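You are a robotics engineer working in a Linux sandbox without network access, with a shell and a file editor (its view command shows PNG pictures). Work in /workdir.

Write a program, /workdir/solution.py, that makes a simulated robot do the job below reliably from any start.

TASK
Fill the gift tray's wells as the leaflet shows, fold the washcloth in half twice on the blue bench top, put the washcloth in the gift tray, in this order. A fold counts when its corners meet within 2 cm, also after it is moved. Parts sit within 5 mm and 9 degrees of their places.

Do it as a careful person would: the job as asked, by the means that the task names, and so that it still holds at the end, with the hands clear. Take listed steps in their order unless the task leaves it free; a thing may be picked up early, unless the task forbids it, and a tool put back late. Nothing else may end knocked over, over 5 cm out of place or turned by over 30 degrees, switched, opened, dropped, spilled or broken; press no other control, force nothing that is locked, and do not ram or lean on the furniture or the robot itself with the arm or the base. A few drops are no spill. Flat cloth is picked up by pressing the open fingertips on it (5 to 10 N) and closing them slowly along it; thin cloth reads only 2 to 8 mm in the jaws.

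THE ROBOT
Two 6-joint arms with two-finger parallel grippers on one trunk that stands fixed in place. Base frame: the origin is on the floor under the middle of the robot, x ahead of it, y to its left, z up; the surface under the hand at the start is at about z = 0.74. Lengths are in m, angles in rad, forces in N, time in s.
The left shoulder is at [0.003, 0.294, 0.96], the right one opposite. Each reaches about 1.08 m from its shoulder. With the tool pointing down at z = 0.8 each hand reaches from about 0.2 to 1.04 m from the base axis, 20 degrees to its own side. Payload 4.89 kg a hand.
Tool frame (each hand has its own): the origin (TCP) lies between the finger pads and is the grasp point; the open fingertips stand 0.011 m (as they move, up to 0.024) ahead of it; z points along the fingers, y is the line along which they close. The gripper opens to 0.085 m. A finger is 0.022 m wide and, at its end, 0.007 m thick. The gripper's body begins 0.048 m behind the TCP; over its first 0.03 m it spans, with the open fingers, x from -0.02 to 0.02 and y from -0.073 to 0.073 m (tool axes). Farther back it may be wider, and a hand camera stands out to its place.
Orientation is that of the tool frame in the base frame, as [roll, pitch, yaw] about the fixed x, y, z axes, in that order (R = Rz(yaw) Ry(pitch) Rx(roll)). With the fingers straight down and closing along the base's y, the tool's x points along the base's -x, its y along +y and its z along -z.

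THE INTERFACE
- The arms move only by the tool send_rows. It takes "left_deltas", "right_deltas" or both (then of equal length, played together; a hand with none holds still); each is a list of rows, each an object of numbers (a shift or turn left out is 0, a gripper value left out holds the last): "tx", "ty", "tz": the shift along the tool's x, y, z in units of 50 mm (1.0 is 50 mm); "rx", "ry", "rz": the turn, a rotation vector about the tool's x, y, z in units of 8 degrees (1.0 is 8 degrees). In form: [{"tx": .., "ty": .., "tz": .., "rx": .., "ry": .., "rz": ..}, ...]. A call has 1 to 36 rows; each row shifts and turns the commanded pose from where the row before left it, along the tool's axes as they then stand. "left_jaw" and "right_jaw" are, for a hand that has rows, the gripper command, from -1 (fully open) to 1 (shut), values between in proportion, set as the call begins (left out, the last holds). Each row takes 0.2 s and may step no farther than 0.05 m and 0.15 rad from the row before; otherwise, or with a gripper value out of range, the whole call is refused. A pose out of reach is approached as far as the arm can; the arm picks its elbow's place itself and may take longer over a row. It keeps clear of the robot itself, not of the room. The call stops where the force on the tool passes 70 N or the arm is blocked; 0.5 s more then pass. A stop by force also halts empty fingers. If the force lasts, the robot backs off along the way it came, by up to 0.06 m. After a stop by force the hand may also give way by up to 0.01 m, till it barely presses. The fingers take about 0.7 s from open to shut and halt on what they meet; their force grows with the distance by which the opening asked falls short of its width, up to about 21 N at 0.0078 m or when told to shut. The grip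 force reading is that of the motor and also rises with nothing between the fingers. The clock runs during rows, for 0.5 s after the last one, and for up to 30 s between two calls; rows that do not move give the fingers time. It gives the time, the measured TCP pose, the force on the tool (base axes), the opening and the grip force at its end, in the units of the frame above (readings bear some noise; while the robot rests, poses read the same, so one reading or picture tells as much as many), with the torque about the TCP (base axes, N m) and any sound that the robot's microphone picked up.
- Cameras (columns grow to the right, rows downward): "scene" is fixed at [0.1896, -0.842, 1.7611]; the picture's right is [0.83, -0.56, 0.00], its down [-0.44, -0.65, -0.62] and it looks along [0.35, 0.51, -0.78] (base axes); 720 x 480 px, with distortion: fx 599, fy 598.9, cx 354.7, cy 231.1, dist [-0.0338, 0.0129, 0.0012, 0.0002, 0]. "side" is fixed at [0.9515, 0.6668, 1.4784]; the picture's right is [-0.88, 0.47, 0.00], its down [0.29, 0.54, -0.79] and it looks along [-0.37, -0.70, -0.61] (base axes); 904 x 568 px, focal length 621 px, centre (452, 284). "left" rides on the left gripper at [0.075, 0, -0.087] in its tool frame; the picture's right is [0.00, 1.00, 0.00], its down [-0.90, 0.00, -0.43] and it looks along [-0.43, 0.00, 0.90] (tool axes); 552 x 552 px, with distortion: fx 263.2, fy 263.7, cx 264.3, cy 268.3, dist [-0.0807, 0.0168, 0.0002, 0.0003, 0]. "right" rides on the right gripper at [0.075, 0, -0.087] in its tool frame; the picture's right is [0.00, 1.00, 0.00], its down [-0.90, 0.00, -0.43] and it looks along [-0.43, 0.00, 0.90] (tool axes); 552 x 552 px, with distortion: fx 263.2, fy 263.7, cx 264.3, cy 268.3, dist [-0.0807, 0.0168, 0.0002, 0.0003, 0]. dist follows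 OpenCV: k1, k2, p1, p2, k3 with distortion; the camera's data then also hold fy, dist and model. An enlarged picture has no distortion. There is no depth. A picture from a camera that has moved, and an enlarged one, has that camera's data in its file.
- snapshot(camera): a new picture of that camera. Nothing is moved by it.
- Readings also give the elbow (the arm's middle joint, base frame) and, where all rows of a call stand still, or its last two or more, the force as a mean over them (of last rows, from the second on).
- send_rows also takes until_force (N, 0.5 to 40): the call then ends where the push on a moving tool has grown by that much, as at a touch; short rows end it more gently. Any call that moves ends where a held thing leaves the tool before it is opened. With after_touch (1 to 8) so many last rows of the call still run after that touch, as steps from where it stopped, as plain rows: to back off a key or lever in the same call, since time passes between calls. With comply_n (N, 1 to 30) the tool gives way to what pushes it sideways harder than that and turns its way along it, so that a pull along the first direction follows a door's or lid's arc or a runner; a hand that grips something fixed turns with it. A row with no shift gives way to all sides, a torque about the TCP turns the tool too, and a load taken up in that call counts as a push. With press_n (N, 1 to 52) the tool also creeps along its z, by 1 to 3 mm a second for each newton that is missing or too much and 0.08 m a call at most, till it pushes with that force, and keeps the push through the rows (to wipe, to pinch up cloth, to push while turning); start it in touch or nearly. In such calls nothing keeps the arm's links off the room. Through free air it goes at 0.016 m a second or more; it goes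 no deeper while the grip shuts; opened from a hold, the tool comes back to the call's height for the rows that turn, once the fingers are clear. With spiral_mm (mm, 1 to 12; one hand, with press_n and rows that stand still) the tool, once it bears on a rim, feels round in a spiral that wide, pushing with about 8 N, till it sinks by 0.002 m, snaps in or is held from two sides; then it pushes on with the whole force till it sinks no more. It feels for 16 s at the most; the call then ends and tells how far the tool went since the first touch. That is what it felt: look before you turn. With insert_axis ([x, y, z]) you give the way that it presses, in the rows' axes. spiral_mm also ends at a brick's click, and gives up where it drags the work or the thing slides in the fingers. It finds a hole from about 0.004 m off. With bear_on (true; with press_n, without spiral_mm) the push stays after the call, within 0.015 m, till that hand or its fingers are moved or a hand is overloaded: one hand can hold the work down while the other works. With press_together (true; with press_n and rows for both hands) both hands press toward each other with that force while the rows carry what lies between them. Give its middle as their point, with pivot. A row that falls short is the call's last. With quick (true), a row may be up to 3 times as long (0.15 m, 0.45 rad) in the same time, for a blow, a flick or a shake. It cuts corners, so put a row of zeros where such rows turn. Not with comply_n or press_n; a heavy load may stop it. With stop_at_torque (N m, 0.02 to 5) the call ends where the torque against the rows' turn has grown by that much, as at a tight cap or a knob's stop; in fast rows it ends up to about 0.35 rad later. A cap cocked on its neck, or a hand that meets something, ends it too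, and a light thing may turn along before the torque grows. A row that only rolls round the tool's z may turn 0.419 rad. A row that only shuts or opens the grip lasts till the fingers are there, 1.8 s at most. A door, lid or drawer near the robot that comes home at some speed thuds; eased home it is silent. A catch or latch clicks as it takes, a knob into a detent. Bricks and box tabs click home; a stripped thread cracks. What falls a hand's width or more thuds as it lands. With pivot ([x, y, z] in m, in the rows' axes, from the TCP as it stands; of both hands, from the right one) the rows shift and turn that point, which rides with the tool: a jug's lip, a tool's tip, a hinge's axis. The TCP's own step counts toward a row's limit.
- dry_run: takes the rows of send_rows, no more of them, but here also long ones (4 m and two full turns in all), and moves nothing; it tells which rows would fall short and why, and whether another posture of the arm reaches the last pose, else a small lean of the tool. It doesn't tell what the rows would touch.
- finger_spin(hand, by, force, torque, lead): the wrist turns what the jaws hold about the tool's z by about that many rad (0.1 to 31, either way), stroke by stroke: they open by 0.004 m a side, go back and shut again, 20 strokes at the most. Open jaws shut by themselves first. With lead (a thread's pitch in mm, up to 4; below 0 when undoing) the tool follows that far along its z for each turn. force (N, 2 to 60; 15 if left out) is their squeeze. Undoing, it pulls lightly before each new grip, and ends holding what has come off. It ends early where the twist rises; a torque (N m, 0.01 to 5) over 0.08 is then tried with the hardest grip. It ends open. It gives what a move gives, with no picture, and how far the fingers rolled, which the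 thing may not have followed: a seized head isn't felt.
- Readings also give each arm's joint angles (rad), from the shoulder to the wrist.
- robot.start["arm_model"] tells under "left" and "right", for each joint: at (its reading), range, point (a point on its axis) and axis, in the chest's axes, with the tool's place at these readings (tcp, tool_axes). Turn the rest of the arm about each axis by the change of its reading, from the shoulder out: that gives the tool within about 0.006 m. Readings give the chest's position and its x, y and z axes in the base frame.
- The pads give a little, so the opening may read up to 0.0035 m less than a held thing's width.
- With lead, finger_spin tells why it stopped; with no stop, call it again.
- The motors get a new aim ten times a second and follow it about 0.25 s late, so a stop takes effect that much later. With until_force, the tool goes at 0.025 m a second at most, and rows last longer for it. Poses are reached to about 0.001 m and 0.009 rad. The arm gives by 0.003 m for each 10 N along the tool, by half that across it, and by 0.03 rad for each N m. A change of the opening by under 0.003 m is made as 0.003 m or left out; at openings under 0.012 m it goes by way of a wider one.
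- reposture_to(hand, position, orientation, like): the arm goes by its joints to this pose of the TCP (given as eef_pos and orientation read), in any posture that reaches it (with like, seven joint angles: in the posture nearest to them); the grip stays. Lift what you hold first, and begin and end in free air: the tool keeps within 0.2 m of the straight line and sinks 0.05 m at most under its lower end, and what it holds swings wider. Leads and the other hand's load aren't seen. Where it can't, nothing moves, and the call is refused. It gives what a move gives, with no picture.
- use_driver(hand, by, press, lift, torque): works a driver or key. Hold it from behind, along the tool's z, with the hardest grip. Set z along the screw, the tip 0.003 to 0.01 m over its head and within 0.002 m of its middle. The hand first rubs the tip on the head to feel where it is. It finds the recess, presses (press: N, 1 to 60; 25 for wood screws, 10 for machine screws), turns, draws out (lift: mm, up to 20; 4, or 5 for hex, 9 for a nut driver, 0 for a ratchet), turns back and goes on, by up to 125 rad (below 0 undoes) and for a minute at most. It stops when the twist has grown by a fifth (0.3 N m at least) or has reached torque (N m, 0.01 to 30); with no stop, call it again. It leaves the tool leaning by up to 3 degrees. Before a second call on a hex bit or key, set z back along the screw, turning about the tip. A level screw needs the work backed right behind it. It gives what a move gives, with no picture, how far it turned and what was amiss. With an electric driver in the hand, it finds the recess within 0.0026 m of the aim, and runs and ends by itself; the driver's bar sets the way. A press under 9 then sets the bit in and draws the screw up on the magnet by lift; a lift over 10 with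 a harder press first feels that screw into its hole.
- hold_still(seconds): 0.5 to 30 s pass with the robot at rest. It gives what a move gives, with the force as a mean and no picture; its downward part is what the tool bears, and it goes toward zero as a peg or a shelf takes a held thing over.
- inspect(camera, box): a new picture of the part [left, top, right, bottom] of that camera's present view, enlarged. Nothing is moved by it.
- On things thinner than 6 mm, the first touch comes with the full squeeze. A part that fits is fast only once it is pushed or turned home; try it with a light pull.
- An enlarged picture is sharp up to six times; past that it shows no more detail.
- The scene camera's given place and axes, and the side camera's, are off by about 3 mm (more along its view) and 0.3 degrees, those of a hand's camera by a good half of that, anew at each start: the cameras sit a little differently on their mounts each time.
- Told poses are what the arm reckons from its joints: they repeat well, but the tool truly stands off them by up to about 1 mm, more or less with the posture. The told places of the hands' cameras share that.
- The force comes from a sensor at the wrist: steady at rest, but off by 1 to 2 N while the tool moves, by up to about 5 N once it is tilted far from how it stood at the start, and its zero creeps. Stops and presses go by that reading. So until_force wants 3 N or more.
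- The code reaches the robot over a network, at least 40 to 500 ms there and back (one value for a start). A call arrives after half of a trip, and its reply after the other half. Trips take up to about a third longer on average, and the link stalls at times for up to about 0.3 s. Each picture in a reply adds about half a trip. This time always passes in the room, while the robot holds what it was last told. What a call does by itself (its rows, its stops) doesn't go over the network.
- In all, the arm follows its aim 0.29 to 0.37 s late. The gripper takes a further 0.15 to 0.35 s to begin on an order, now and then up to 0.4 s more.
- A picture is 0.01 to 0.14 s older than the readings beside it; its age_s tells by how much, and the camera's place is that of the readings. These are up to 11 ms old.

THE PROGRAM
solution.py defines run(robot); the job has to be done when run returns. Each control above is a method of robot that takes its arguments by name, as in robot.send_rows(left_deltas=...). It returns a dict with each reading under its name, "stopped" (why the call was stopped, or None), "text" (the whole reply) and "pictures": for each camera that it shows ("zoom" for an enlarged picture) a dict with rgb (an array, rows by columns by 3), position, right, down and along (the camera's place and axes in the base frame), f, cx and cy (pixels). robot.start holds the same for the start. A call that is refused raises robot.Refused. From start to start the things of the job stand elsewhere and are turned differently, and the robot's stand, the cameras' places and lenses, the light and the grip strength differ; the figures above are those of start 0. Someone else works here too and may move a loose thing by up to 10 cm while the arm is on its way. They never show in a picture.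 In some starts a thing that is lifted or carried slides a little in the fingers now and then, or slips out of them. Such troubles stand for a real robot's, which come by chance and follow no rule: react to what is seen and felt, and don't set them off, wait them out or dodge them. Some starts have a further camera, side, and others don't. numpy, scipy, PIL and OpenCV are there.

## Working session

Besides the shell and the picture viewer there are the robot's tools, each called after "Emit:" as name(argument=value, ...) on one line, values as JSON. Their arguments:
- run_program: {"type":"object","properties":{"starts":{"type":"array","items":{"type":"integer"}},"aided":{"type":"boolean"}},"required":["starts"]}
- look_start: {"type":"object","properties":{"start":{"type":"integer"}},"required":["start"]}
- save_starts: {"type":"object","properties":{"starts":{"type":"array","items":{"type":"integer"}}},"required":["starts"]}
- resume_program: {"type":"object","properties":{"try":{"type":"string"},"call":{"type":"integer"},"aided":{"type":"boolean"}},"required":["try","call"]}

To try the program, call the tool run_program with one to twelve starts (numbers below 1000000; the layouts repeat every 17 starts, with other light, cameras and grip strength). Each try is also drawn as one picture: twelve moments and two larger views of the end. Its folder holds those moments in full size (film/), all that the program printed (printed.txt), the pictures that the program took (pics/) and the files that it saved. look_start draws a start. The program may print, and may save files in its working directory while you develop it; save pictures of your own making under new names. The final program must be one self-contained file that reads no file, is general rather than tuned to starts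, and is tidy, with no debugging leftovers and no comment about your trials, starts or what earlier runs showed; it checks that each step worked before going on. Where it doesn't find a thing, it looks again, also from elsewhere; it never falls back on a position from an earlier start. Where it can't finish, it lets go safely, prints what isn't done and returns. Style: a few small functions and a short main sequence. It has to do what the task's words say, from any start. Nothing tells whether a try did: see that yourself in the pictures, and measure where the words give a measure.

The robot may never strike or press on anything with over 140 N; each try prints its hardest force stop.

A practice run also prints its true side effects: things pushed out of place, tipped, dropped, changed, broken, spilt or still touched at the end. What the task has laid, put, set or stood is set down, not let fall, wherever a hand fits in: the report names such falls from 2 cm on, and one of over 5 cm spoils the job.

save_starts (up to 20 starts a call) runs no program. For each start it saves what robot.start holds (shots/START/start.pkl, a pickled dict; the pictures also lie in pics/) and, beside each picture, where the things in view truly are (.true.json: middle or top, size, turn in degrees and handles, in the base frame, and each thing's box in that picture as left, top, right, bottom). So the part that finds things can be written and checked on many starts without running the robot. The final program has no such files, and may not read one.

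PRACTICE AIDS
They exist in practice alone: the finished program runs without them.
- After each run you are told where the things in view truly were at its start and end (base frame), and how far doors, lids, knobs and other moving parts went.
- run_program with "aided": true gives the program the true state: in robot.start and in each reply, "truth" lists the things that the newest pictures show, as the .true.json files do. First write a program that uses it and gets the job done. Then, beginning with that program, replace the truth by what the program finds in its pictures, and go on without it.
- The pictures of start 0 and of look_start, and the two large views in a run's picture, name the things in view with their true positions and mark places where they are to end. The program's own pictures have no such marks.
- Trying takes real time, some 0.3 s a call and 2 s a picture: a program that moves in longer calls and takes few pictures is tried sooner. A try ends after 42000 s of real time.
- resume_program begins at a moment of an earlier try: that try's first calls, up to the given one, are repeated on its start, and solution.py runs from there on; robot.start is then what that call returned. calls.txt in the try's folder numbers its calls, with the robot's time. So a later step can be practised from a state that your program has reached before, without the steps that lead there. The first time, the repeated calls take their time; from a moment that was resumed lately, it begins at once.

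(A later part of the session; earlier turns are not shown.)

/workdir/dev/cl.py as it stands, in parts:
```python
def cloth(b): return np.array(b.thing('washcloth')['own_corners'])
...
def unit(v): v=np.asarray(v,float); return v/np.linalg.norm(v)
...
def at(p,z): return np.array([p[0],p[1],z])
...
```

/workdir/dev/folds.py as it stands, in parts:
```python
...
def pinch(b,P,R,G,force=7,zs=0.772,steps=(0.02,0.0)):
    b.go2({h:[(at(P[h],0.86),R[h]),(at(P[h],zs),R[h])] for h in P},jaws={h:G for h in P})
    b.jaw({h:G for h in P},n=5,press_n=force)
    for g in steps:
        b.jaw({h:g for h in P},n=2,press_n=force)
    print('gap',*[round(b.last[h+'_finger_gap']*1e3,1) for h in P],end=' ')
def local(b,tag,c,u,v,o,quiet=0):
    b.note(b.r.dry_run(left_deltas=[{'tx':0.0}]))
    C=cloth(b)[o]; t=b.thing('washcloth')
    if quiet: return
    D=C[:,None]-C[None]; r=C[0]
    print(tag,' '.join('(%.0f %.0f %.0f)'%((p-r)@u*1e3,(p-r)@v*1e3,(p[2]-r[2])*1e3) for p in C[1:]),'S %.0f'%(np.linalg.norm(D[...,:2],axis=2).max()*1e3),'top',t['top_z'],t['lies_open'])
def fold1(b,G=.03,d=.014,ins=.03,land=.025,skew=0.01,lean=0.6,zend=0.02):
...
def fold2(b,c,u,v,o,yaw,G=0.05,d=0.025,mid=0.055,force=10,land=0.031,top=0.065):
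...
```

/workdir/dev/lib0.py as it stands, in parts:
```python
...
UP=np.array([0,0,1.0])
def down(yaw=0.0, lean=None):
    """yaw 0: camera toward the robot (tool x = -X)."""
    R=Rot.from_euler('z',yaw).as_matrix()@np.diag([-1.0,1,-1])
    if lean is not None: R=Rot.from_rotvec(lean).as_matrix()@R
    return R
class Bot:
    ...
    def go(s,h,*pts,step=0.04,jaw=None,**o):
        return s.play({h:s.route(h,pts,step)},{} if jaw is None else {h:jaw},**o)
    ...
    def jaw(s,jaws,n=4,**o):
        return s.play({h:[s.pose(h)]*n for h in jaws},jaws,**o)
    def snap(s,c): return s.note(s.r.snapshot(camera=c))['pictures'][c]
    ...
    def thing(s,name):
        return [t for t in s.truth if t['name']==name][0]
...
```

View /workdir/dev/m.png

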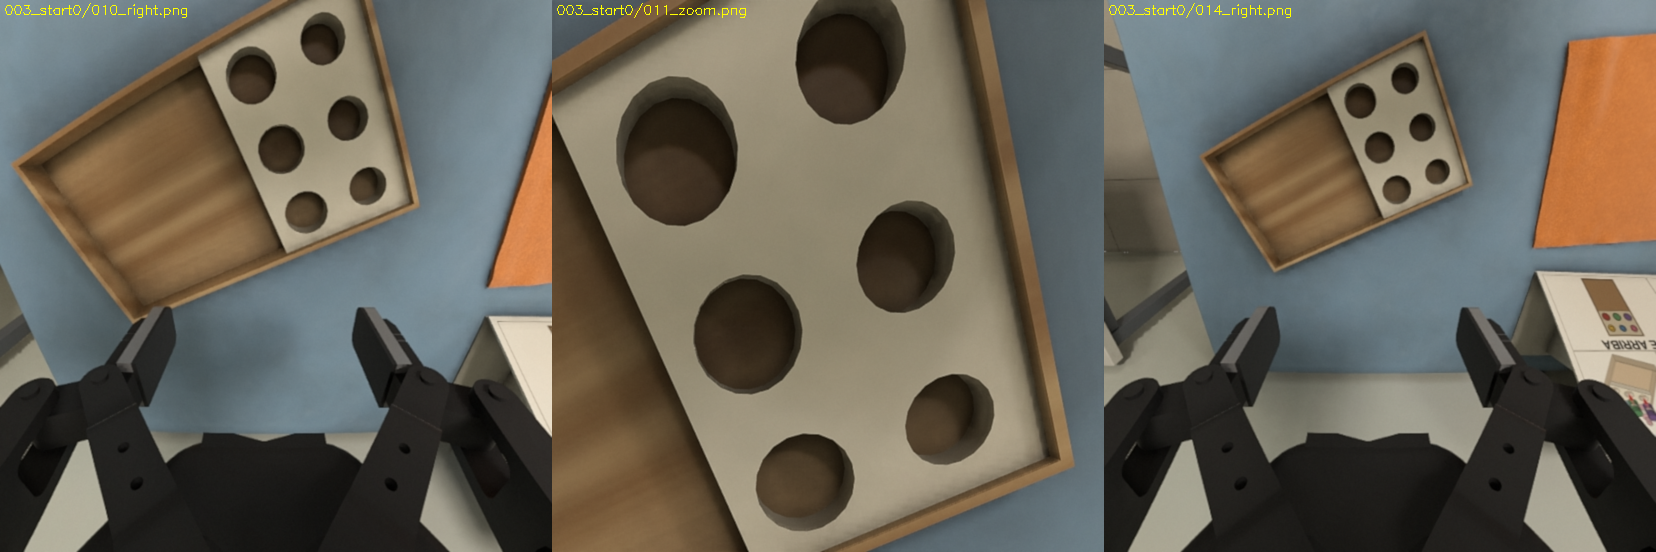

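```bash
cd /workdir; for d in $(ls -d runs/009_start* runs/010_start* | sort -t t -k3 -n); do echo == $d; cat $d/log.txt | cut -c1-170; done; python3 -c "import mujoco" ; pip list 2>/dev/null | head -40; which gcc g++ cc
```

```text
== runs/009_start4
({}, {}, {'G': 0.06, 'side': 'spine', 'e': 0.036, 'pat': 1})
gap 6.0 6.0 FOLD1 (8 -10 16) (3 266 14) (8 277 1) S 287 top 0.759 0.53
gap 8.5 FOLD2 (4 -10 6) (-6 -12 11) (-6 -2 22) S 13 top 0.771 0.28
gap 11.5 pinched3 (4 -9 7) (-6 -11 11) (-6 -1 22) S 13 top 0.782 0.23
hang (1 -38 25) (-18 -56 37) (-21 -71 60) S 74 top 0.929 0.11
low (-10 -24 0) (-16 -63 0) (-17 -52 11) S 64 top 0.793 0.25
END (-10 -25 0) (-14 -66 0) (-19 -54 7) S 67 top 0.788 0.27
off centre [0.002 0.002]
PAT (-10 -26 0) (-13 -69 0) (-19 -56 7) S 70 top 0.788 0.28
== runs/010_start4
{}
gap 6.0 6.0 FOLD1 (9 -10 16) (5 266 14) (9 278 1) S 287 top 0.759 0.53
gap 8.0 FOLD2 (5 -9 6) (-5 -15 11) (-3 -6 20) S 16 top 0.772 0.28
slid t 54.1 | right [0.5297, -0.022, 0.7743] F[1.3, -0.1, 2.7] gap 0.06 g 0.5
SLID (2 -9 12) (-10 -16 13) (-9 -6 23) S 19 top 0.771 0.28
[[-0.03, -0.088, -0.007], [-0.028, -0.097, 0.005], [-0.04, -0.104, 0.006], [-0.039, -0.094, 0.016]]
gap 0.0105 33.6
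held (13 0 14) (4 -1 9) (-4 1 29) S 17 top 0.787 0.26
depth 0.022
hang (97 -40 149) (89 -42 147) (89 -38 170) S 105 top 0.985 0.15
low t 83.0 | right [0.6413, -0.4841, 0.7873] F[0.4, 0.6, 0.5] gap 0.0095 g 33.8
low (12 -63 11) (5 -67 13) (10 -63 36) S 67 top 0.793 0.24
END (-5 -62 0) (-17 -66 1) (-18 -54 7) S 69 top 0.789 0.27
off centre [-0.002 -0.013]
== runs/009_start21
({}, {'mid': 0.04}, {'G': 0.06, 'side': 'spine', 'e': 0.036, 'lat': 0.02})
gap 4.4 6.8 FOLD1 (6 -9 16) (2 268 13) (8 278 1) S 287 top 0.759 0.52
gap 11.6 FOLD2 (3 -8 8) (-8 -3 15) (-2 11 26) S 20 top 0.77 0.28
gap 18.0 pinched3 (3 -8 8) (-8 -3 14) (-1 12 28) S 20 top 0.783 0.22
hang (-14 -33 13) (-22 -55 28) (-19 -62 52) S 65 top 0.93 0.13
low (-1 -23 6) (2 -31 13) (5 -14 27) S 31 top 0.792 0.21
END (1 -24 7) (5 -31 14) (5 -14 27) S 31 top 0.779 0.26
off centre [-0.006 -0.   ]
== runs/010_start21
{'lat': 0.07}
gap 4.4 6.8 FOLD1 (6 -9 16) (2 268 13) (8 278 1) S 287 top 0.759 0.52
gap 8.4 FOLD2 (3 -9 7) (-8 -14 11) (-5 -6 21) S 17 top 0.771 0.28
slid t 55.0 | right [0.5299, -0.0203, 0.7739] F[1.0, -0.2, 2.9] gap 0.0604 g 0.2
SLID (-1 -9 11) (-13 -14 11) (-12 -5 22) S 19 top 0.769 0.28
[[-0.03, -0.087, -0.009], [-0.031, -0.096, 0.002], [-0.043, -0.101, 0.002], [-0.042, -0.092, 0.013]]
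gap 0.0096 21.5
held (-2 -10 4) (-12 -7 4) (-10 -9 20) S 14 top 0.791 0.26
depth 0.052
hang (4 -126 95) (1 -122 99) (5 -137 132) S 137 top 0.995 0.17
low t 82.0 | right [0.6375, -0.4485, 0.7877] F[-1.3, -0.1, 0.3] gap 0.008 g 21.7
low (-44 -147 -3) (-54 -144 -1) (-53 -144 34) S 153 top 0.805 0.24
END (-45 -157 -2) (-58 -162 3) (-58 -147 22) S 172 top 0.798 0.28
off centre [-0.01  -0.003]
== runs/009_start38
({}, {}, {'G': 0.06, 'side': 'spine', 'e': 0.036, 'way': [(1.3, 1.0), (0.8, 0.45), (0.35, 0.08), (0, 0.0)], 'pat': 1})
gap 4.0 5.3 FOLD1 (7 -10 15) (6 267 14) (10 279 0) S 288 top 0.758 0.53
gap 8.9 FOLD2 (5 -10 8) (-3 -8 13) (-4 7 25) S 19 top 0.77 0.28
gap 16.3 pinched3 (5 -9 8) (-2 -7 13) (-3 7 24) S 18 top 0.779 0.21
hang (4 -14 1) (-4 -43 12) (-9 -50 37) S 51 top 0.924 0.12
low (-0 -11 6) (4 -20 13) (-4 -2 23) S 20 top 0.786 0.2
END (1 -12 8) (-0 -18 14) (-7 -0 23) S 19 top 0.777 0.27
off centre [-0.002 -0.003]
PAT (-0 -11 7) (-1 -17 14) (-8 1 25) S 19 top 0.777 0.27
== runs/010_start38
{'over': 0.045, 'th': 65}
gap 4.0 5.3 FOLD1 (7 -10 15) (5 267 14) (9 279 0) S 288 top 0.758 0.53
gap 7.2 FOLD2 (4 -10 6) (-5 -16 11) (-3 -6 21) S 17 top 0.772 0.28
slid t 59.9 | right [0.5195, -0.0197, 0.7735] F[1.2, 0.3, 4.2] gap 0.06 g 0.6
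SLID (-6 -10 15) (-16 -15 14) (-17 -5 23) S 22 top 0.77 0.27
[[-0.031, -0.086, -0.022], [-0.037, -0.096, -0.007], [-0.047, -0.101, -0.008], [-0.048, -0.091, 0.001]]
gap 0.0 28.9
held (-6 -10 15) (-16 -15 14) (-17 -5 23) S 22 top 0.77 0.27
depth 0.103
hang (-6 -10 15) (-16 -15 14) (-17 -5 23) S 22 top 0.77 0.27
low t 90.6 | right [0.6406, -0.4835, 0.7871] F[-1.1, 0.0, -0.6] gap 0.0 g 28.7
low (-7 -9 15) (-18 -13 14) (-17 -3 23) S 22 top 0.77 0.27
END (-7 -9 15) (-18 -13 14) (-17 -3 23) S 22 top 0.77 0.27
off centre [-0.121  0.428]
== runs/009_start55
({}, {'mid': 0.04}, {'G': 0.07, 'side': 'spine', 'e': 0.045, 'way': [(1.3, 1.0), (0.8, 0.45), (0.35, 0.08), (0, 0.0)], 'lat': 0.02})
gap 4.1 4.1 FOLD1 (8 -10 16) (10 267 14) (13 278 1) S 287 top 0.759 0.53
gap 8.9 FOLD2 (4 -4 9) (-5 -3 17) (-3 12 25) S 17 top 0.77 0.27
gap 17.8 pinched3 (3 -4 8) (-5 -3 17) (-1 9 27) S 14 top 0.787 0.2
hang (1 -17 8) (-10 -31 20) (-8 -38 44) S 39 top 0.916 0.13
low (-5 -6 7) (-4 -17 18) (-6 -1 24) S 17 top 0.794 0.18
END (-4 -8 6) (-5 -18 14) (-9 -2 21) S 18 top 0.778 0.25
off centre [-0.005  0.001]
== runs/010_start55
{'over': 0.03, 'lat': 0.025}
gap 4.8 4.1 FOLD1 (6 -8 15) (8 267 14) (11 278 1) S 285 top 0.758 0.53
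gap 8.1 FOLD2 (3 -8 7) (-1 -15 14) (-1 -3 22) S 15 top 0.771 0.27
slid t 54.9 | right [0.5355, -0.0239, 0.7738] F[2.4, 1.0, 3.3] gap 0.0603 g 0.0
SLID (1 -8 12) (-4 -16 18) (-4 -4 26) S 16 top 0.77 0.28
[[-0.028, -0.091, -0.004], [-0.027, -0.099, 0.008], [-0.032, -0.107, 0.014], [-0.032, -0.095, 0.022]]
gap 0.0096 33.8
held (5 -6 17) (-5 -14 19) (-12 -4 55) S 17 top 0.798 0.25
depth 0.019
hang (9 -5 24) (2 -11 27) (12 -4 67) S 13 top 0.998 0.14
low t 84.0 | right [0.6422, -0.4928, 0.787] F[2.3, 1.7, 1.2] gap 0.0089 g 33.7
low (16 4 16) (10 -1 21) (29 8 58) S 30 top 0.806 0.24
END (-9 3 4) (-13 -2 10) (-15 15 20) S 21 top 0.778 0.27
off centre [-0.009 -0.017]
== runs/009_start72
({}, {}, {'G': 0.085, 'side': 'spine', 'e': 0.048, 'way': [(1.3, 1.0), (0.8, 0.45), (0.35, 0.08), (0, 0.0)]})
gap 4.1 5.5 FOLD1 (9 -9 16) (2 267 13) (7 278 1) S 287 top 0.759 0.52
gap 7.5 FOLD2 (4 -9 6) (-4 -14 12) (-4 -3 22) S 15 top 0.771 0.28
gap 15.9 pinched3 (5 -9 6) (-2 -14 12) (-3 -2 24) S 14 top 0.789 0.18
hang (-6 -20 13) (-18 -31 18) (-19 -44 42) S 48 top 0.912 0.11
low (-14 -8 1) (-26 -24 3) (-27 -18 14) S 35 top 0.801 0.17
END (-15 -7 1) (-30 -25 1) (-34 -16 8) S 39 top 0.793 0.23
off centre [0.    0.009]
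== runs/010_start72
{'lat': 0.05, 'endtilt': 30, 'zend': 0.02}
gap 4.1 5.5 FOLD1 (8 -8 16) (4 266 14) (8 278 0) S 286 top 0.759 0.53
gap 7.5 FOLD2 (4 -8 7) (-5 -12 13) (-3 -4 21) S 13 top 0.77 0.28
slid t 51.5 | right [0.5303, -0.0276, 0.7731] F[1.4, 0.2, 3.7] gap 0.06 g 0.0
SLID (1 -9 13) (-8 -13 16) (-8 -5 23) S 15 top 0.769 0.28
[[-0.032, -0.093, -0.01], [-0.031, -0.102, 0.003], [-0.04, -0.106, 0.006], [-0.04, -0.098, 0.013]]
gap 0.0067 42.0
held (5 -9 7) (1 3 11) (6 0 32) S 13 top 0.784 0.26
depth 0.031
hang (21 -21 3) (26 -19 148) (42 -26 173) S 49 top 0.978 0.15
low t 77.8 | right [0.6331, -0.4699, 0.7936] F[-1.3, -0.2, 2.8] gap 0.0061 g 41.3
low (24 -8 1) (-89 -84 14) (-77 -88 41) S 136 top 0.799 0.25
END (24 -8 1) (-94 -87 1) (-98 -83 4) S 143 top 0.794 0.27
off centre [0.006 0.002]
== runs/009_start89
({}, {}, {'G': 0.06, 'side': 'far', 'e': 0.036, 'pat': 1})
gap 6.7 4.5 FOLD1 (9 -11 16) (5 266 14) (9 279 1) S 289 top 0.759 0.53
gap 10.5 FOLD2 (5 -7 9) (-4 -4 13) (-2 11 25) S 19 top 0.769 0.28
gap 16.8 pinched3 (5 -7 9) (-4 -4 13) (2 10 25) S 17 top 0.788 0.22
hang (-23 -21 35) (-38 -12 27) (-44 -8 46) S 45 top 0.929 0.12
low (-3 -18 6) (-24 -12 3) (-14 -3 24) S 27 top 0.798 0.22
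END (-2 -18 5) (-24 -12 2) (-18 -4 22) S 27 top 0.79 0.26
off centre [ 0.002 -0.004]
PAT (-2 -18 5) (-24 -12 2) (-18 -4 21) S 27 top 0.789 0.26
== runs/010_start89
{'lat': 0.05, 'endtilt': 0, 'push': 3}
gap 6.0 6.5 FOLD1 (8 -9 17) (5 267 15) (8 278 0) S 287 top 0.76 0.52
gap 8.0 FOLD2 (3 -8 7) (-5 -10 13) (-2 -3 22) S 11 top 0.769 0.27
slid t 51.8 | right [0.5304, -0.0251, 0.7742] F[1.3, 0.2, 2.6] gap 0.06 g 0.1
SLID (4 -8 8) (-4 -11 14) (-2 -3 22) S 12 top 0.769 0.27
[[-0.018, -0.092, 0.002], [-0.014, -0.1, 0.01], [-0.022, -0.103, 0.016], [-0.02, -0.095, 0.024]]
gap 0.0067 24.1
held (6 -14 8) (-3 -16 18) (2 -8 29) S 16 top 0.788 0.25
depth 0.02
hang (73 -32 130) (85 -47 143) (107 -41 156) S 115 top 0.985 0.15
low t 82.1 | right [0.6448, -0.4675, 0.7881] F[1.2, -0.2, 1.5] gap 0.0067 g 23.9
low (-0 -127 21) (-2 -129 36) (12 -115 49) S 129 top 0.797 0.26
END (-10 -128 1) (-17 -129 7) (-17 -119 15) S 130 top 0.789 0.28
off centre [ 0.003 -0.004]
== runs/009_start106
({}, {'d': 0.03, 'land': 0.036}, {'G': 0.06, 'side': 'far', 'e': 0.036, 'way': [(1.3, 1.0), (0.8, 0.45), (0.35, 0.08), (0, 0.0)]})
gap 5.1 4.1 FOLD1 (8 -11 16) (2 266 13) (9 278 1) S 288 top 0.759 0.52
gap 8.5 FOLD2 (4 -11 9) (-8 -8 13) (-3 1 21) S 14 top 0.769 0.27
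gap 15.0 pinched3 (5 -10 9) (-7 -8 13) (-2 3 23) S 15 top 0.789 0.21
hang (-18 -23 33) (-33 -19 26) (-39 -12 40) S 41 top 0.928 0.12
low (7 -21 7) (-7 -13 11) (-3 -3 23) S 22 top 0.793 0.22
END (13 -19 9) (-5 -16 12) (-3 -7 22) S 23 top 0.777 0.26
off centre [-0.004 -0.01 ]
== runs/009_start123
({}, {'d': 0.03, 'land': 0.036, 'mid': 0.04}, {'G': 0.06, 'side': 'far', 'e': 0.036, 'way': [(1.3, 1.0), (0.8, 0.45), (0.35, 0.08), (0, 0.0)], 'lat': 0.025})
gap 5.6 4.0 FOLD1 (7 -10 16) (2 266 13) (8 277 0) S 287 top 0.759 0.52
gap 8.1 FOLD2 (4 -8 8) (-6 -6 15) (-3 6 20) S 16 top 0.77 0.28
gap 14.4 pinched3 (3 -8 9) (-3 -7 15) (3 6 25) S 14 top 0.78 0.21
hang (-27 -15 15) (-36 -5 11) (-47 -3 26) S 47 top 0.923 0.12
low (1 -10 14) (-9 0 17) (-4 6 24) S 17 top 0.786 0.22
END (-2 -10 11) (-10 1 16) (-6 8 20) S 18 top 0.773 0.26
off centre [-0.    -0.004]
== runs/009_start140
({'skew': 0.008}, {}, {'G': 0.06, 'side': 'open', 'e': 0.045, 'way': [(1.3, 1.0), (0.8, 0.45), (0.35, 0.08), (0, 0.0)]})
gap 4.0 4.0 FOLD1 (7 -8 16) (5 268 14) (9 279 0) S 286 top 0.759 0.53
gap 7.6 FOLD2 (4 -8 6) (-2 -14 12) (-3 -4 21) S 14 top 0.771 0.27
gap 15.9 pinched3 (5 -7 6) (-0 -15 11) (-2 -6 24) S 15 top 0.791 0.2
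hang (5 -10 7) (-10 -12 15) (-7 -12 38) S 15 top 0.921 0.15
low (2 -32 -1) (-4 -48 8) (7 -54 32) S 55 top 0.803 0.2
END (4 -50 -1) (-7 -59 -1) (-6 -55 16) S 59 top 0.786 0.25
off centre [-0.004 -0.015]
== runs/009_start157
({'skew': 0.008}, {}, {'G': 0.06, 'side': 'spine', 'e': 0.036, 'way': [(1.3, 1.0), (0.8, 0.45), (0.35, 0.08), (0, 0.0)], 'lat': -0.02})
gap 5.1 4.8 FOLD1 (7 -7 17) (3 269 13) (7 278 1) S 285 top 0.76 0.52
gap 8.5 FOLD2 (3 -6 6) (-4 -14 12) (-1 -6 22) S 15 top 0.771 0.27
gap 11.6 pinched3 (3 -6 6) (-3 -14 12) (0 -6 24) S 15 top 0.782 0.23
hang (3 -15 3) (-15 -19 9) (-18 -29 29) S 34 top 0.927 0.12
low (-3 -5 5) (-15 -43 1) (-18 -31 10) S 46 top 0.793 0.21
END (-4 -5 4) (-23 -41 1) (-24 -27 7) S 48 top 0.789 0.25
off centre [ 0.001 -0.001]which: no gcc in (/usr/local/sbin:/usr/local/bin:/usr/sbin:/usr/bin:/sbin:/bin)
which: no g++ in (/usr/local/sbin:/usr/local/bin:/usr/sbin:/usr/bin:/sbin:/bin)
which: no cc in (/usr/local/sbin:/usr/local/bin:/usr/sbin:/usr/bin:/sbin:/bin)
```

```bash
cd /workdir; cat > dev/e9.py <<'EOF'
def carry(b,c,u,v,o,yaw,G,side,e,lat=0,force=10,way=None,lean=0,fwd=0.008,need=0.014,rel=None):
    h='right'
    tray=[t for t in b.truth if t['name']=='gift tray' and 'top' in t][0]
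    a={'spine':v,'near':-u,'far':u,'open':-v,'cc':unit(u+v),'oc':unit(-u-v)}[side]
    n={'spine':-u,'open':-u,'near':-v,'far':-v,'cc':0*u,'oc':0*u}[side]
    diag=side in('cc','oc'); half=0.099 if diag else 0.07
    ya=np.arctan2(a[1],a[0]); ty=(ya-np.pi/2+np.pi/2+0.01)%np.pi-np.pi/2-0.01
    m=cloth(b)[o].mean(0)+0.068*u+0.072*v
    R=down(ty); P=m+a*(half-e)+lat*n
    for k in range(2):
        pinch(b,{h:P},{h:R},G,force,zs=0.783,steps=[g for g in (0.065,0.05,0.035) if g<G-0.005]+[0.0])
        if b.last[h+'_finger_gap']>=need: break
        b.jaw({h:0.04}); b.go(h,(at(P,0.81),R)); G+=0.008
    local(b,'pinched3',c,u,v,o)
    z=b.pose(h)[0][2]+0.007
    tyaw=np.radians(tray['yaw'])+(np.pi/4 if diag else 0)
    per=np.pi/2 if diag else np.pi
    dy=(tyaw-ya+per/2)%per-per/2
    Z=Rot.from_euler('z',dy); a2=Z.apply(a); u2,v2=Z.apply(u),Z.apply(v)
    Lb=2*half-e-(G-0.016)/2
    Q=down(ty+dy); T=np.array(tray['top'])+a2*(half-e+fwd)+Z.apply(lat*n)
    b.go(h,(at(P-a*0.2*Lb,z+0.6*Lb),R),(at(P-a*0.6*Lb,z+Lb),R),(at(P-a*0.7*Lb,z+Lb+0.06),R),step=0.025)
    def pose(s,zz):
        QQ=Rot.from_rotvec(np.cross(UP,a2)*(lean if lean<0 else lean*min(1,zz*2))).as_matrix()@Q
        return at(T-a2*Lb*s,z-0.024+Lb*zz)-0.024*QQ[:,2],QQ
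    b.go(h,pose(way[0][0],1+0.06/Lb),step=0.035); local(b,'hang',c,u2,v2,o)
    b.go(h,*[pose(*w) for w in way[:2]],step=0.015); b.snap(h)
    b.go(h,*[pose(*w) for w in way[2:]],step=0.012); local(b,'low',c,u2,v2,o)
    b.jaw({h:rel or 0.045})
    b.go(h,(at(T,0.84),b.pose(h)[1]),(at(tray['top'],0.88),Q),step=0.03); local(b,'END',c,u2,v2,o); b.snap(h)
    print('off centre',np.round((np.array(b.thing('washcloth')['centre'])-tray['top'])@np.array([u2,v2]).T,3))
W3=[(1.6,1.1),(1.15,0.45),(0.7,0.08),(0.45,0),(0,0.0)]
WR=[(2.7,1.1),(2.2,0.5),(1.5,0.4),(0.7,0.08),(0.45,0),(0,0.0)]
WD=[(1.35,1.05),(0.85,0.5),(0.4,0.15),(0.15,0.03),(0,0.0)]
WO=[(1.3,1.05),(0.8,0.5),(0.35,0.22),(0,0.12),(0,0.03)]
V=[ dict(G=.07,side='spine',e=.045,lat=.02,way=W3),
    dict(G=.07,side='spine',e=.045,lat=0,way=W3),
    dict(G=.07,side='spine',e=.04,lat=.02,way=WR),
    dict(G=.07,side='far',e=.045,lat=.02,way=W3),
    dict(G=.07,side='far',e=.045,lat=0,way=W3),
    dict(G=.07,side='far',e=.04,lat=.02,way=WR),
    dict(G=.07,side='cc',e=.056,way=WD),
    dict(G=.06,side='oc',e=.052,way=WO,lean=-.5),
    dict(G=.07,side='oc',e=.056,way=WO,lean=-.25),
    dict(G=.06,side='open',e=.042,lat=.035,way=WO,lean=-.5),
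    dict(G=.06,side='near',e=.042,lat=.035,way=WO,lean=-.5),
    dict(G=.07,side='spine',e=.025,lat=.02,way=W3,need=0.007,lean=0.4),
]
def run(robot):
    k=(int(os.getcwd().split('start')[-1])//17)%len(V)
    sys.stdout=open('log.txt','w',buffering=1)
    b=Bot(robot); t0=time.time(); print({a:c for a,c in V[k].items() if a!='way'})
    a=fold1(b,land=.023,skew=.009)
    fold2(b,*a,d=.028,land=.034,mid=.05)
    carry(b,*a,**V[k])
EOF
cat dev/lib0.py dev/cl.py dev/folds.py dev/e9.py > solution.py; python3 -c "import solution"
```

```text
(no output)
```

Emit:
run_program(starts=[4,21,38,55,72,89,106,123,140,157,174,191], aided=true)

```text
start 4: the program ran to its end; ended at 78 s after 37 calls; force stops 0; side effects: none; picture: runs/011_start4/film.png
truly, at the start (base frame, m): gift tray middle [0.747, -0.436, 0.756], turned -83.0 degrees; shampoo miniature middle [0.529, 0.3, 0.784], turned -137.0 degrees; cologne miniature middle [0.714, 0.325, 0.784], turned 45.0 degrees; lotion miniature middle [0.569, 0.429, 0.784], turned -84.0 degrees; bath salt jar middle [0.608, 0.309, 0.766], turned -20.0 degrees; face cream jar middle [0.708, 0.516, 0.766], turned -34.0 degrees; body scrub jar middle [0.579, 0.492, 0.766], turned -85.0 degrees; washcloth middle [0.697, 0.028, 0.743], its own corners [[0.564, 0.171, 0.743], [0.554, -0.104, 0.743], [0.832, -0.116, 0.743], [0.843, 0.162, 0.744]], 100% lying open; blue bench top top [0.83, 0.05, 0.74], turned 90.0 degrees; gift tray top [0.685, -0.443, 0.745], turned -83.0 degrees
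truly, at the end (base frame, m): gift tray middle [0.747, -0.436, 0.756], turned -83.0 degrees; shampoo miniature middle [0.529, 0.3, 0.784], turned -137.0 degrees; cologne miniature middle [0.714, 0.325, 0.784], turned 45.0 degrees; lotion miniature middle [0.569, 0.429, 0.784], turned -84.0 degrees; bath salt jar middle [0.608, 0.309, 0.766], turned -20.0 degrees; face cream jar middle [0.708, 0.516, 0.766], turned -34.0 degrees; body scrub jar middle [0.579, 0.492, 0.766], turned -85.0 degrees; washcloth middle [0.678, -0.437, 0.761], its own corners [[0.606, -0.492, 0.764], [0.615, -0.482, 0.748], [0.608, -0.486, 0.753], [0.609, -0.507, 0.755]], 26% lying open; blue bench top top [0.83, 0.05, 0.74], turned 90.0 degrees; gift tray top [0.685, -0.443, 0.745], turned -83.0 degrees

start 21: the program ran to its end; ended at 76 s after 37 calls; force stops 0; side effects: none; picture: runs/011_start21/film.png
truly, at the start (base frame, m): gift tray middle [0.747, -0.436, 0.756], turned -83.0 degrees; shampoo miniature middle [0.529, 0.3, 0.784], turned -137.0 degrees; cologne miniature middle [0.714, 0.325, 0.784], turned 45.0 degrees; lotion miniature middle [0.569, 0.429, 0.784], turned -84.0 degrees; bath salt jar middle [0.608, 0.309, 0.766], turned -20.0 degrees; face cream jar middle [0.708, 0.516, 0.766], turned -34.0 degrees; body scrub jar middle [0.579, 0.492, 0.766], turned -85.0 degrees; washcloth middle [0.697, 0.028, 0.743], its own corners [[0.564, 0.171, 0.743], [0.554, -0.104, 0.743], [0.832, -0.116, 0.743], [0.843, 0.162, 0.744]], 100% lying open; blue bench top top [0.83, 0.05, 0.74], turned 90.0 degrees; gift tray top [0.685, -0.443, 0.745], turned -83.0 degrees; leaflet middle [1.012, 0.084, 0.873], turned -100.0 degrees
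truly, at the end (base frame, m): gift tray middle [0.747, -0.436, 0.756], turned -83.0 degrees; shampoo miniature middle [0.529, 0.3, 0.784], turned -137.0 degrees; cologne miniature middle [0.714, 0.325, 0.784], turned 45.0 degrees; lotion miniature middle [0.569, 0.429, 0.784], turned -84.0 degrees; bath salt jar middle [0.608, 0.309, 0.766], turned -20.0 degrees; face cream jar middle [0.708, 0.516, 0.766], turned -34.0 degrees; body scrub jar middle [0.579, 0.492, 0.766], turned -85.0 degrees; washcloth middle [0.683, -0.439, 0.762], its own corners [[0.621, -0.504, 0.767], [0.624, -0.487, 0.748], [0.627, -0.498, 0.75], [0.622, -0.516, 0.751]], 24% lying open; blue bench top top [0.83, 0.05, 0.74], turned 90.0 degrees; gift tray top [0.685, -0.443, 0.745], turned -83.0 degrees

start 38: the program ran to its end; ended at 84 s after 37 calls; force stops 0; side effects: none; picture: runs/011_start38/film.png
truly, at the start (base frame, m): gift tray middle [0.746, -0.436, 0.756], turned -83.0 degrees; shampoo miniature middle [0.529, 0.299, 0.784], turned -137.0 degrees; cologne miniature middle [0.714, 0.324, 0.784], turned 45.0 degrees; lotion miniature middle [0.57, 0.429, 0.784], turned -84.0 degrees; bath salt jar middle [0.608, 0.308, 0.766], turned -20.0 degrees; face cream jar middle [0.708, 0.516, 0.766], turned -34.0 degrees; body scrub jar middle [0.58, 0.492, 0.766], turned -85.0 degrees; washcloth middle [0.697, 0.028, 0.743], its own corners [[0.564, 0.17, 0.743], [0.554, -0.105, 0.743], [0.831, -0.116, 0.743], [0.843, 0.161, 0.744]], 100% lying open; blue bench top top [0.83, 0.05, 0.74], turned 90.0 degrees; gift tray top [0.684, -0.443, 0.745], turned -83.0 degrees
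truly, at the end (base frame, m): gift tray middle [0.75, -0.417, 0.756], turned -87.0 degrees; shampoo miniature middle [0.529, 0.299, 0.784], turned -137.0 degrees; cologne miniature middle [0.714, 0.324, 0.784], turned 45.0 degrees; lotion miniature middle [0.57, 0.429, 0.784], turned -84.0 degrees; bath salt jar middle [0.608, 0.308, 0.766], turned -20.0 degrees; face cream jar middle [0.708, 0.516, 0.766], turned -34.0 degrees; body scrub jar middle [0.58, 0.492, 0.766], turned -85.0 degrees; washcloth middle [0.68, -0.44, 0.759], its own corners [[0.615, -0.499, 0.766], [0.625, -0.51, 0.748], [0.615, -0.501, 0.754], [0.615, -0.511, 0.76]], 26% lying open; blue bench top top [0.83, 0.05, 0.74], turned 90.0 degrees; gift tray top [0.688, -0.42, 0.745], turned -87.0 degrees

start 55: the program ran to its end; ended at 75 s after 37 calls; force stops 0; side effects: none; picture: runs/011_start55/film.png
truly, at the start (base frame, m): gift tray middle [0.746, -0.436, 0.756], turned -83.0 degrees; shampoo miniature middle [0.529, 0.299, 0.784], turned -137.0 degrees; cologne miniature middle [0.714, 0.324, 0.784], turned 45.0 degrees; lotion miniature middle [0.57, 0.429, 0.784], turned -84.0 degrees; bath salt jar middle [0.608, 0.308, 0.766], turned -20.0 degrees; face cream jar middle [0.708, 0.516, 0.766], turned -34.0 degrees; body scrub jar middle [0.58, 0.492, 0.766], turned -85.0 degrees; washcloth middle [0.697, 0.028, 0.743], its own corners [[0.564, 0.17, 0.743], [0.554, -0.105, 0.743], [0.831, -0.116, 0.743], [0.843, 0.161, 0.744]], 100% lying open; blue bench top top [0.83, 0.05, 0.74], turned 90.0 degrees; gift tray top [0.684, -0.443, 0.745], turned -83.0 degrees; leaflet middle [1.012, 0.084, 0.873], turned -100.0 degrees
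truly, at the end (base frame, m): gift tray middle [0.746, -0.436, 0.756], turned -83.0 degrees; shampoo miniature middle [0.529, 0.299, 0.784], turned -137.0 degrees; cologne miniature middle [0.714, 0.324, 0.784], turned 45.0 degrees; lotion miniature middle [0.57, 0.429, 0.784], turned -84.0 degrees; bath salt jar middle [0.608, 0.308, 0.766], turned -20.0 degrees; face cream jar middle [0.708, 0.516, 0.766], turned -34.0 degrees; body scrub jar middle [0.58, 0.492, 0.766], turned -85.0 degrees; washcloth middle [0.677, -0.459, 0.764], its own corners [[0.616, -0.404, 0.77], [0.615, -0.405, 0.748], [0.603, -0.421, 0.757], [0.612, -0.398, 0.758]], 22% lying open; blue bench top top [0.83, 0.05, 0.74], turned 90.0 degrees; gift tray top [0.684, -0.443, 0.745], turned -83.0 degrees

start 72: the program ran to its end; ended at 73 s after 37 calls; force stops 0; side effects: none; picture: runs/011_start72/film.png
truly, at the start (base frame, m): gift tray middle [0.746, -0.436, 0.756], turned -83.0 degrees; shampoo miniature middle [0.529, 0.299, 0.784], turned -137.0 degrees; cologne miniature middle [0.714, 0.324, 0.784], turned 45.0 degrees; lotion miniature middle [0.57, 0.429, 0.784], turned -84.0 degrees; bath salt jar middle [0.608, 0.308, 0.766], turned -20.0 degrees; face cream jar middle [0.708, 0.516, 0.766], turned -34.0 degrees; body scrub jar middle [0.58, 0.492, 0.766], turned -85.0 degrees; washcloth middle [0.697, 0.028, 0.743], its own corners [[0.564, 0.17, 0.743], [0.554, -0.105, 0.743], [0.831, -0.116, 0.743], [0.843, 0.161, 0.744]], 100% lying open; blue bench top top [0.83, 0.05, 0.74], turned 90.0 degrees; gift tray top [0.684, -0.443, 0.745], turned -83.0 degrees
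truly, at the end (base frame, m): gift tray middle [0.746, -0.436, 0.756], turned -83.0 degrees; shampoo miniature middle [0.529, 0.299, 0.784], turned -137.0 degrees; cologne miniature middle [0.714, 0.324, 0.784], turned 45.0 degrees; lotion miniature middle [0.57, 0.429, 0.784], turned -84.0 degrees; bath salt jar middle [0.608, 0.308, 0.766], turned -20.0 degrees; face cream jar middle [0.708, 0.516, 0.766], turned -34.0 degrees; body scrub jar middle [0.58, 0.492, 0.766], turned -85.0 degrees; washcloth middle [0.678, -0.458, 0.762], its own corners [[0.609, -0.409, 0.77], [0.618, -0.404, 0.748], [0.605, -0.414, 0.754], [0.602, -0.402, 0.758]], 23% lying open; blue bench top top [0.83, 0.05, 0.74], turned 90.0 degrees; gift tray top [0.684, -0.443, 0.745], turned -83.0 degrees

start 89: the program ran to its end; ended at 77 s after 37 calls; force stops 0; side effects: none; picture: runs/011_start89/film.png
truly, at the start (base frame, m): gift tray middle [0.746, -0.436, 0.756], turned -83.0 degrees; shampoo miniature middle [0.529, 0.299, 0.784], turned -137.0 degrees; cologne miniature middle [0.714, 0.324, 0.784], turned 45.0 degrees; lotion miniature middle [0.57, 0.429, 0.784], turned -84.0 degrees; bath salt jar middle [0.608, 0.308, 0.766], turned -20.0 degrees; face cream jar middle [0.708, 0.516, 0.766], turned -34.0 degrees; body scrub jar middle [0.58, 0.492, 0.766], turned -85.0 degrees; washcloth middle [0.697, 0.028, 0.743], its own corners [[0.564, 0.17, 0.743], [0.554, -0.105, 0.743], [0.831, -0.116, 0.743], [0.843, 0.161, 0.744]], 100% lying open; blue bench top top [0.83, 0.05, 0.74], turned 90.0 degrees; gift tray top [0.684, -0.443, 0.745], turned -83.0 degrees
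truly, at the end (base frame, m): gift tray middle [0.779, -0.552, 0.756], turned -75.0 degrees; shampoo miniature middle [0.529, 0.299, 0.784], turned -137.0 degrees; cologne miniature middle [0.714, 0.324, 0.784], turned 45.0 degrees; lotion miniature middle [0.57, 0.429, 0.784], turned -84.0 degrees; bath salt jar middle [0.608, 0.308, 0.766], turned -20.0 degrees; face cream jar middle [0.708, 0.516, 0.766], turned -34.0 degrees; body scrub jar middle [0.58, 0.492, 0.766], turned -85.0 degrees; washcloth middle [0.676, -0.459, 0.766], its own corners [[0.603, -0.425, 0.764], [0.62, -0.405, 0.743], [0.596, -0.427, 0.749], [0.596, -0.419, 0.755]], 22% lying open; blue bench top top [0.83, 0.05, 0.74], turned 90.0 degrees; gift tray top [0.719, -0.568, 0.745], turned -75.0 degrees

start 106: the program ran to its end; ended at 99 s after 45 calls; force stops 0; side effects: none; picture: runs/011_start106/film.png
truly, at the start (base frame, m): gift tray middle [0.746, -0.436, 0.756], turned -83.0 degrees; shampoo miniature middle [0.529, 0.299, 0.784], turned -137.0 degrees; cologne miniature middle [0.714, 0.324, 0.784], turned 45.0 degrees; lotion miniature middle [0.57, 0.429, 0.784], turned -84.0 degrees; bath salt jar middle [0.608, 0.308, 0.766], turned -20.0 degrees; face cream jar middle [0.708, 0.516, 0.766], turned -34.0 degrees; body scrub jar middle [0.58, 0.492, 0.766], turned -85.0 degrees; washcloth middle [0.697, 0.028, 0.743], its own corners [[0.564, 0.17, 0.743], [0.554, -0.105, 0.743], [0.831, -0.116, 0.743], [0.843, 0.161, 0.744]], 100% lying open; blue bench top top [0.83, 0.05, 0.74], turned 90.0 degrees; gift tray top [0.684, -0.443, 0.745], turned -83.0 degrees
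truly, at the end (base frame, m): gift tray middle [0.746, -0.436, 0.756], turned -83.0 degrees; shampoo miniature middle [0.529, 0.299, 0.784], turned -137.0 degrees; cologne miniature middle [0.714, 0.324, 0.784], turned 45.0 degrees; lotion miniature middle [0.57, 0.429, 0.784], turned -84.0 degrees; bath salt jar middle [0.608, 0.308, 0.766], turned -20.0 degrees; face cream jar middle [0.708, 0.516, 0.766], turned -34.0 degrees; body scrub jar middle [0.58, 0.492, 0.766], turned -85.0 degrees; washcloth middle [0.699, -0.433, 0.759], its own corners [[0.638, -0.474, 0.772], [0.629, -0.496, 0.748], [0.64, -0.49, 0.758], [0.628, -0.485, 0.764]], 25% lying open; blue bench top top [0.83, 0.05, 0.74], turned 90.0 degrees; gift tray top [0.684, -0.443, 0.745], turned -83.0 degrees

start 123: the program ran to its end; ended at 84 s after 44 calls; force stops 0; side effects: none; picture: runs/011_start123/film.png
truly, at the start (base frame, m): gift tray middle [0.746, -0.436, 0.756], turned -83.0 degrees; shampoo miniature middle [0.529, 0.299, 0.784], turned -137.0 degrees; cologne miniature middle [0.714, 0.324, 0.784], turned 45.0 degrees; lotion miniature middle [0.57, 0.429, 0.784], turned -84.0 degrees; bath salt jar middle [0.608, 0.308, 0.766], turned -20.0 degrees; face cream jar middle [0.708, 0.516, 0.766], turned -34.0 degrees; body scrub jar middle [0.58, 0.492, 0.766], turned -85.0 degrees; washcloth middle [0.697, 0.028, 0.743], its own corners [[0.564, 0.17, 0.743], [0.554, -0.105, 0.743], [0.831, -0.116, 0.743], [0.843, 0.161, 0.744]], 100% lying open; blue bench top top [0.83, 0.05, 0.74], turned 90.0 degrees; gift tray top [0.684, -0.443, 0.745], turned -83.0 degrees
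truly, at the end (base frame, m): gift tray middle [0.746, -0.436, 0.756], turned -83.0 degrees; shampoo miniature middle [0.529, 0.299, 0.784], turned -137.0 degrees; cologne miniature middle [0.714, 0.324, 0.784], turned 45.0 degrees; lotion miniature middle [0.57, 0.429, 0.784], turned -84.0 degrees; bath salt jar middle [0.608, 0.308, 0.766], turned -20.0 degrees; face cream jar middle [0.708, 0.516, 0.766], turned -34.0 degrees; body scrub jar middle [0.58, 0.492, 0.766], turned -85.0 degrees; washcloth middle [0.668, -0.468, 0.759], its own corners [[0.617, -0.53, 0.764], [0.62, -0.536, 0.748], [0.629, -0.536, 0.754], [0.62, -0.539, 0.76]], 25% lying open; blue bench top top [0.83, 0.05, 0.74], turned 90.0 degrees; gift tray top [0.684, -0.443, 0.745], turned -83.0 degrees

start 140: the program ran to its end; ended at 88 s after 45 calls; force stops 0; side effects: none; picture: runs/011_start140/film.png
truly, at the start (base frame, m): gift tray middle [0.746, -0.436, 0.756], turned -83.0 degrees; shampoo miniature middle [0.529, 0.299, 0.784], turned -137.0 degrees; cologne miniature middle [0.714, 0.324, 0.784], turned 45.0 degrees; lotion miniature middle [0.57, 0.429, 0.784], turned -84.0 degrees; bath salt jar middle [0.608, 0.308, 0.766], turned -20.0 degrees; face cream jar middle [0.708, 0.516, 0.766], turned -34.0 degrees; body scrub jar middle [0.58, 0.492, 0.766], turned -85.0 degrees; washcloth middle [0.697, 0.028, 0.743], its own corners [[0.564, 0.17, 0.743], [0.554, -0.105, 0.743], [0.831, -0.116, 0.743], [0.843, 0.161, 0.744]], 100% lying open; blue bench top top [0.83, 0.05, 0.74], turned 90.0 degrees; gift tray top [0.684, -0.443, 0.745], turned -83.0 degrees
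truly, at the end (base frame, m): gift tray middle [0.746, -0.436, 0.756], turned -83.0 degrees; shampoo miniature middle [0.529, 0.299, 0.784], turned -137.0 degrees; cologne miniature middle [0.714, 0.324, 0.784], turned 45.0 degrees; lotion miniature middle [0.57, 0.429, 0.784], turned -84.0 degrees; bath salt jar middle [0.608, 0.308, 0.766], turned -20.0 degrees; face cream jar middle [0.708, 0.516, 0.766], turned -34.0 degrees; body scrub jar middle [0.58, 0.492, 0.766], turned -85.0 degrees; washcloth middle [0.669, -0.469, 0.76], its own corners [[0.619, -0.533, 0.752], [0.65, -0.464, 0.747], [0.64, -0.534, 0.748], [0.624, -0.538, 0.748]], 25% lying open; blue bench top top [0.83, 0.05, 0.74], turned 90.0 degrees; gift tray top [0.684, -0.443, 0.745], turned -83.0 degrees

start 157: the program ran to its end; ended at 85 s after 44 calls; force stops 0; side effects: none; picture: runs/011_start157/film.png
truly, at the start (base frame, m): gift tray middle [0.746, -0.436, 0.756], turned -83.0 degrees; shampoo miniature middle [0.529, 0.299, 0.784], turned -137.0 degrees; cologne miniature middle [0.714, 0.324, 0.784], turned 45.0 degrees; lotion miniature middle [0.57, 0.429, 0.784], turned -84.0 degrees; bath salt jar middle [0.608, 0.308, 0.766], turned -20.0 degrees; face cream jar middle [0.708, 0.516, 0.766], turned -34.0 degrees; body scrub jar middle [0.58, 0.492, 0.766], turned -85.0 degrees; washcloth middle [0.697, 0.028, 0.743], its own corners [[0.564, 0.17, 0.743], [0.554, -0.105, 0.743], [0.831, -0.116, 0.743], [0.843, 0.161, 0.744]], 100% lying open; blue bench top top [0.83, 0.05, 0.74], turned 90.0 degrees; gift tray top [0.684, -0.443, 0.745], turned -83.0 degrees
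truly, at the end (base frame, m): gift tray middle [0.746, -0.436, 0.756], turned -83.0 degrees; shampoo miniature middle [0.529, 0.299, 0.784], turned -137.0 degrees; cologne miniature middle [0.714, 0.324, 0.784], turned 45.0 degrees; lotion miniature middle [0.57, 0.429, 0.784], turned -84.0 degrees; bath salt jar middle [0.608, 0.308, 0.766], turned -20.0 degrees; face cream jar middle [0.708, 0.516, 0.766], turned -34.0 degrees; body scrub jar middle [0.58, 0.492, 0.766], turned -85.0 degrees; washcloth middle [0.686, -0.467, 0.76], its own corners [[0.622, -0.52, 0.773], [0.634, -0.537, 0.748], [0.632, -0.527, 0.754], [0.62, -0.527, 0.758]], 24% lying open; blue bench top top [0.83, 0.05, 0.74], turned 90.0 degrees; gift tray top [0.684, -0.443, 0.745], turned -83.0 degrees

start 174: the program ran to its end; ended at 76 s after 37 calls; force stops 0; side effects: none; picture: runs/011_start174/film.png
truly, at the start (base frame, m): gift tray middle [0.746, -0.436, 0.756], turned -83.0 degrees; shampoo miniature middle [0.529, 0.299, 0.784], turned -137.0 degrees; cologne miniature middle [0.714, 0.324, 0.784], turned 45.0 degrees; lotion miniature middle [0.57, 0.429, 0.784], turned -84.0 degrees; bath salt jar middle [0.608, 0.308, 0.766], turned -20.0 degrees; face cream jar middle [0.708, 0.516, 0.766], turned -34.0 degrees; body scrub jar middle [0.58, 0.492, 0.766], turned -85.0 degrees; washcloth middle [0.697, 0.028, 0.743], its own corners [[0.564, 0.17, 0.743], [0.554, -0.105, 0.743], [0.831, -0.116, 0.743], [0.843, 0.161, 0.744]], 100% lying open; blue bench top top [0.83, 0.05, 0.74], turned 90.0 degrees; gift tray top [0.684, -0.443, 0.745], turned -83.0 degrees
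truly, at the end (base frame, m): gift tray middle [0.746, -0.436, 0.756], turned -83.0 degrees; shampoo miniature middle [0.529, 0.299, 0.784], turned -137.0 degrees; cologne miniature middle [0.714, 0.324, 0.784], turned 45.0 degrees; lotion miniature middle [0.57, 0.429, 0.784], turned -84.0 degrees; bath salt jar middle [0.608, 0.308, 0.766], turned -20.0 degrees; face cream jar middle [0.708, 0.516, 0.766], turned -34.0 degrees; body scrub jar middle [0.58, 0.492, 0.766], turned -85.0 degrees; washcloth middle [0.669, -0.43, 0.76], its own corners [[0.607, -0.373, 0.763], [0.615, -0.427, 0.748], [0.605, -0.384, 0.748], [0.597, -0.375, 0.748]], 25% lying open; blue bench top top [0.83, 0.05, 0.74], turned 90.0 degrees; gift tray top [0.684, -0.443, 0.745], turned -83.0 degrees

start 191: the program ran to its end; ended at 71 s after 37 calls; force stops 0; side effects: none; picture: runs/011_start191/film.png
truly, at the start (base frame, m): gift tray middle [0.746, -0.436, 0.756], turned -83.0 degrees; shampoo miniature middle [0.529, 0.299, 0.784], turned -137.0 degrees; cologne miniature middle [0.714, 0.324, 0.784], turned 45.0 degrees; lotion miniature middle [0.57, 0.429, 0.784], turned -84.0 degrees; bath salt jar middle [0.608, 0.308, 0.766], turned -20.0 degrees; face cream jar middle [0.708, 0.516, 0.766], turned -34.0 degrees; body scrub jar middle [0.58, 0.492, 0.766], turned -85.0 degrees; washcloth middle [0.697, 0.028, 0.743], its own corners [[0.564, 0.17, 0.743], [0.554, -0.105, 0.743], [0.831, -0.116, 0.743], [0.843, 0.161, 0.744]], 100% lying open; blue bench top top [0.83, 0.05, 0.74], turned 90.0 degrees; gift tray top [0.684, -0.443, 0.745], turned -83.0 degrees; leaflet middle [1.012, 0.084, 0.873], turned -100.0 degrees
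truly, at the end (base frame, m): gift tray middle [0.746, -0.436, 0.756], turned -83.0 degrees; shampoo miniature middle [0.529, 0.299, 0.784], turned -137.0 degrees; cologne miniature middle [0.714, 0.324, 0.784], turned 45.0 degrees; lotion miniature middle [0.57, 0.429, 0.784], turned -84.0 degrees; bath salt jar middle [0.608, 0.308, 0.766], turned -20.0 degrees; face cream jar middle [0.708, 0.516, 0.766], turned -34.0 degrees; body scrub jar middle [0.58, 0.492, 0.766], turned -85.0 degrees; washcloth middle [0.681, -0.435, 0.762], its own corners [[0.611, -0.497, 0.76], [0.632, -0.469, 0.747], [0.624, -0.509, 0.748], [0.617, -0.511, 0.753]], 25% lying open; blue bench top top [0.83, 0.05, 0.74], turned 90.0 degrees; gift tray top [0.684, -0.443, 0.745], turned -83.0 degrees
```

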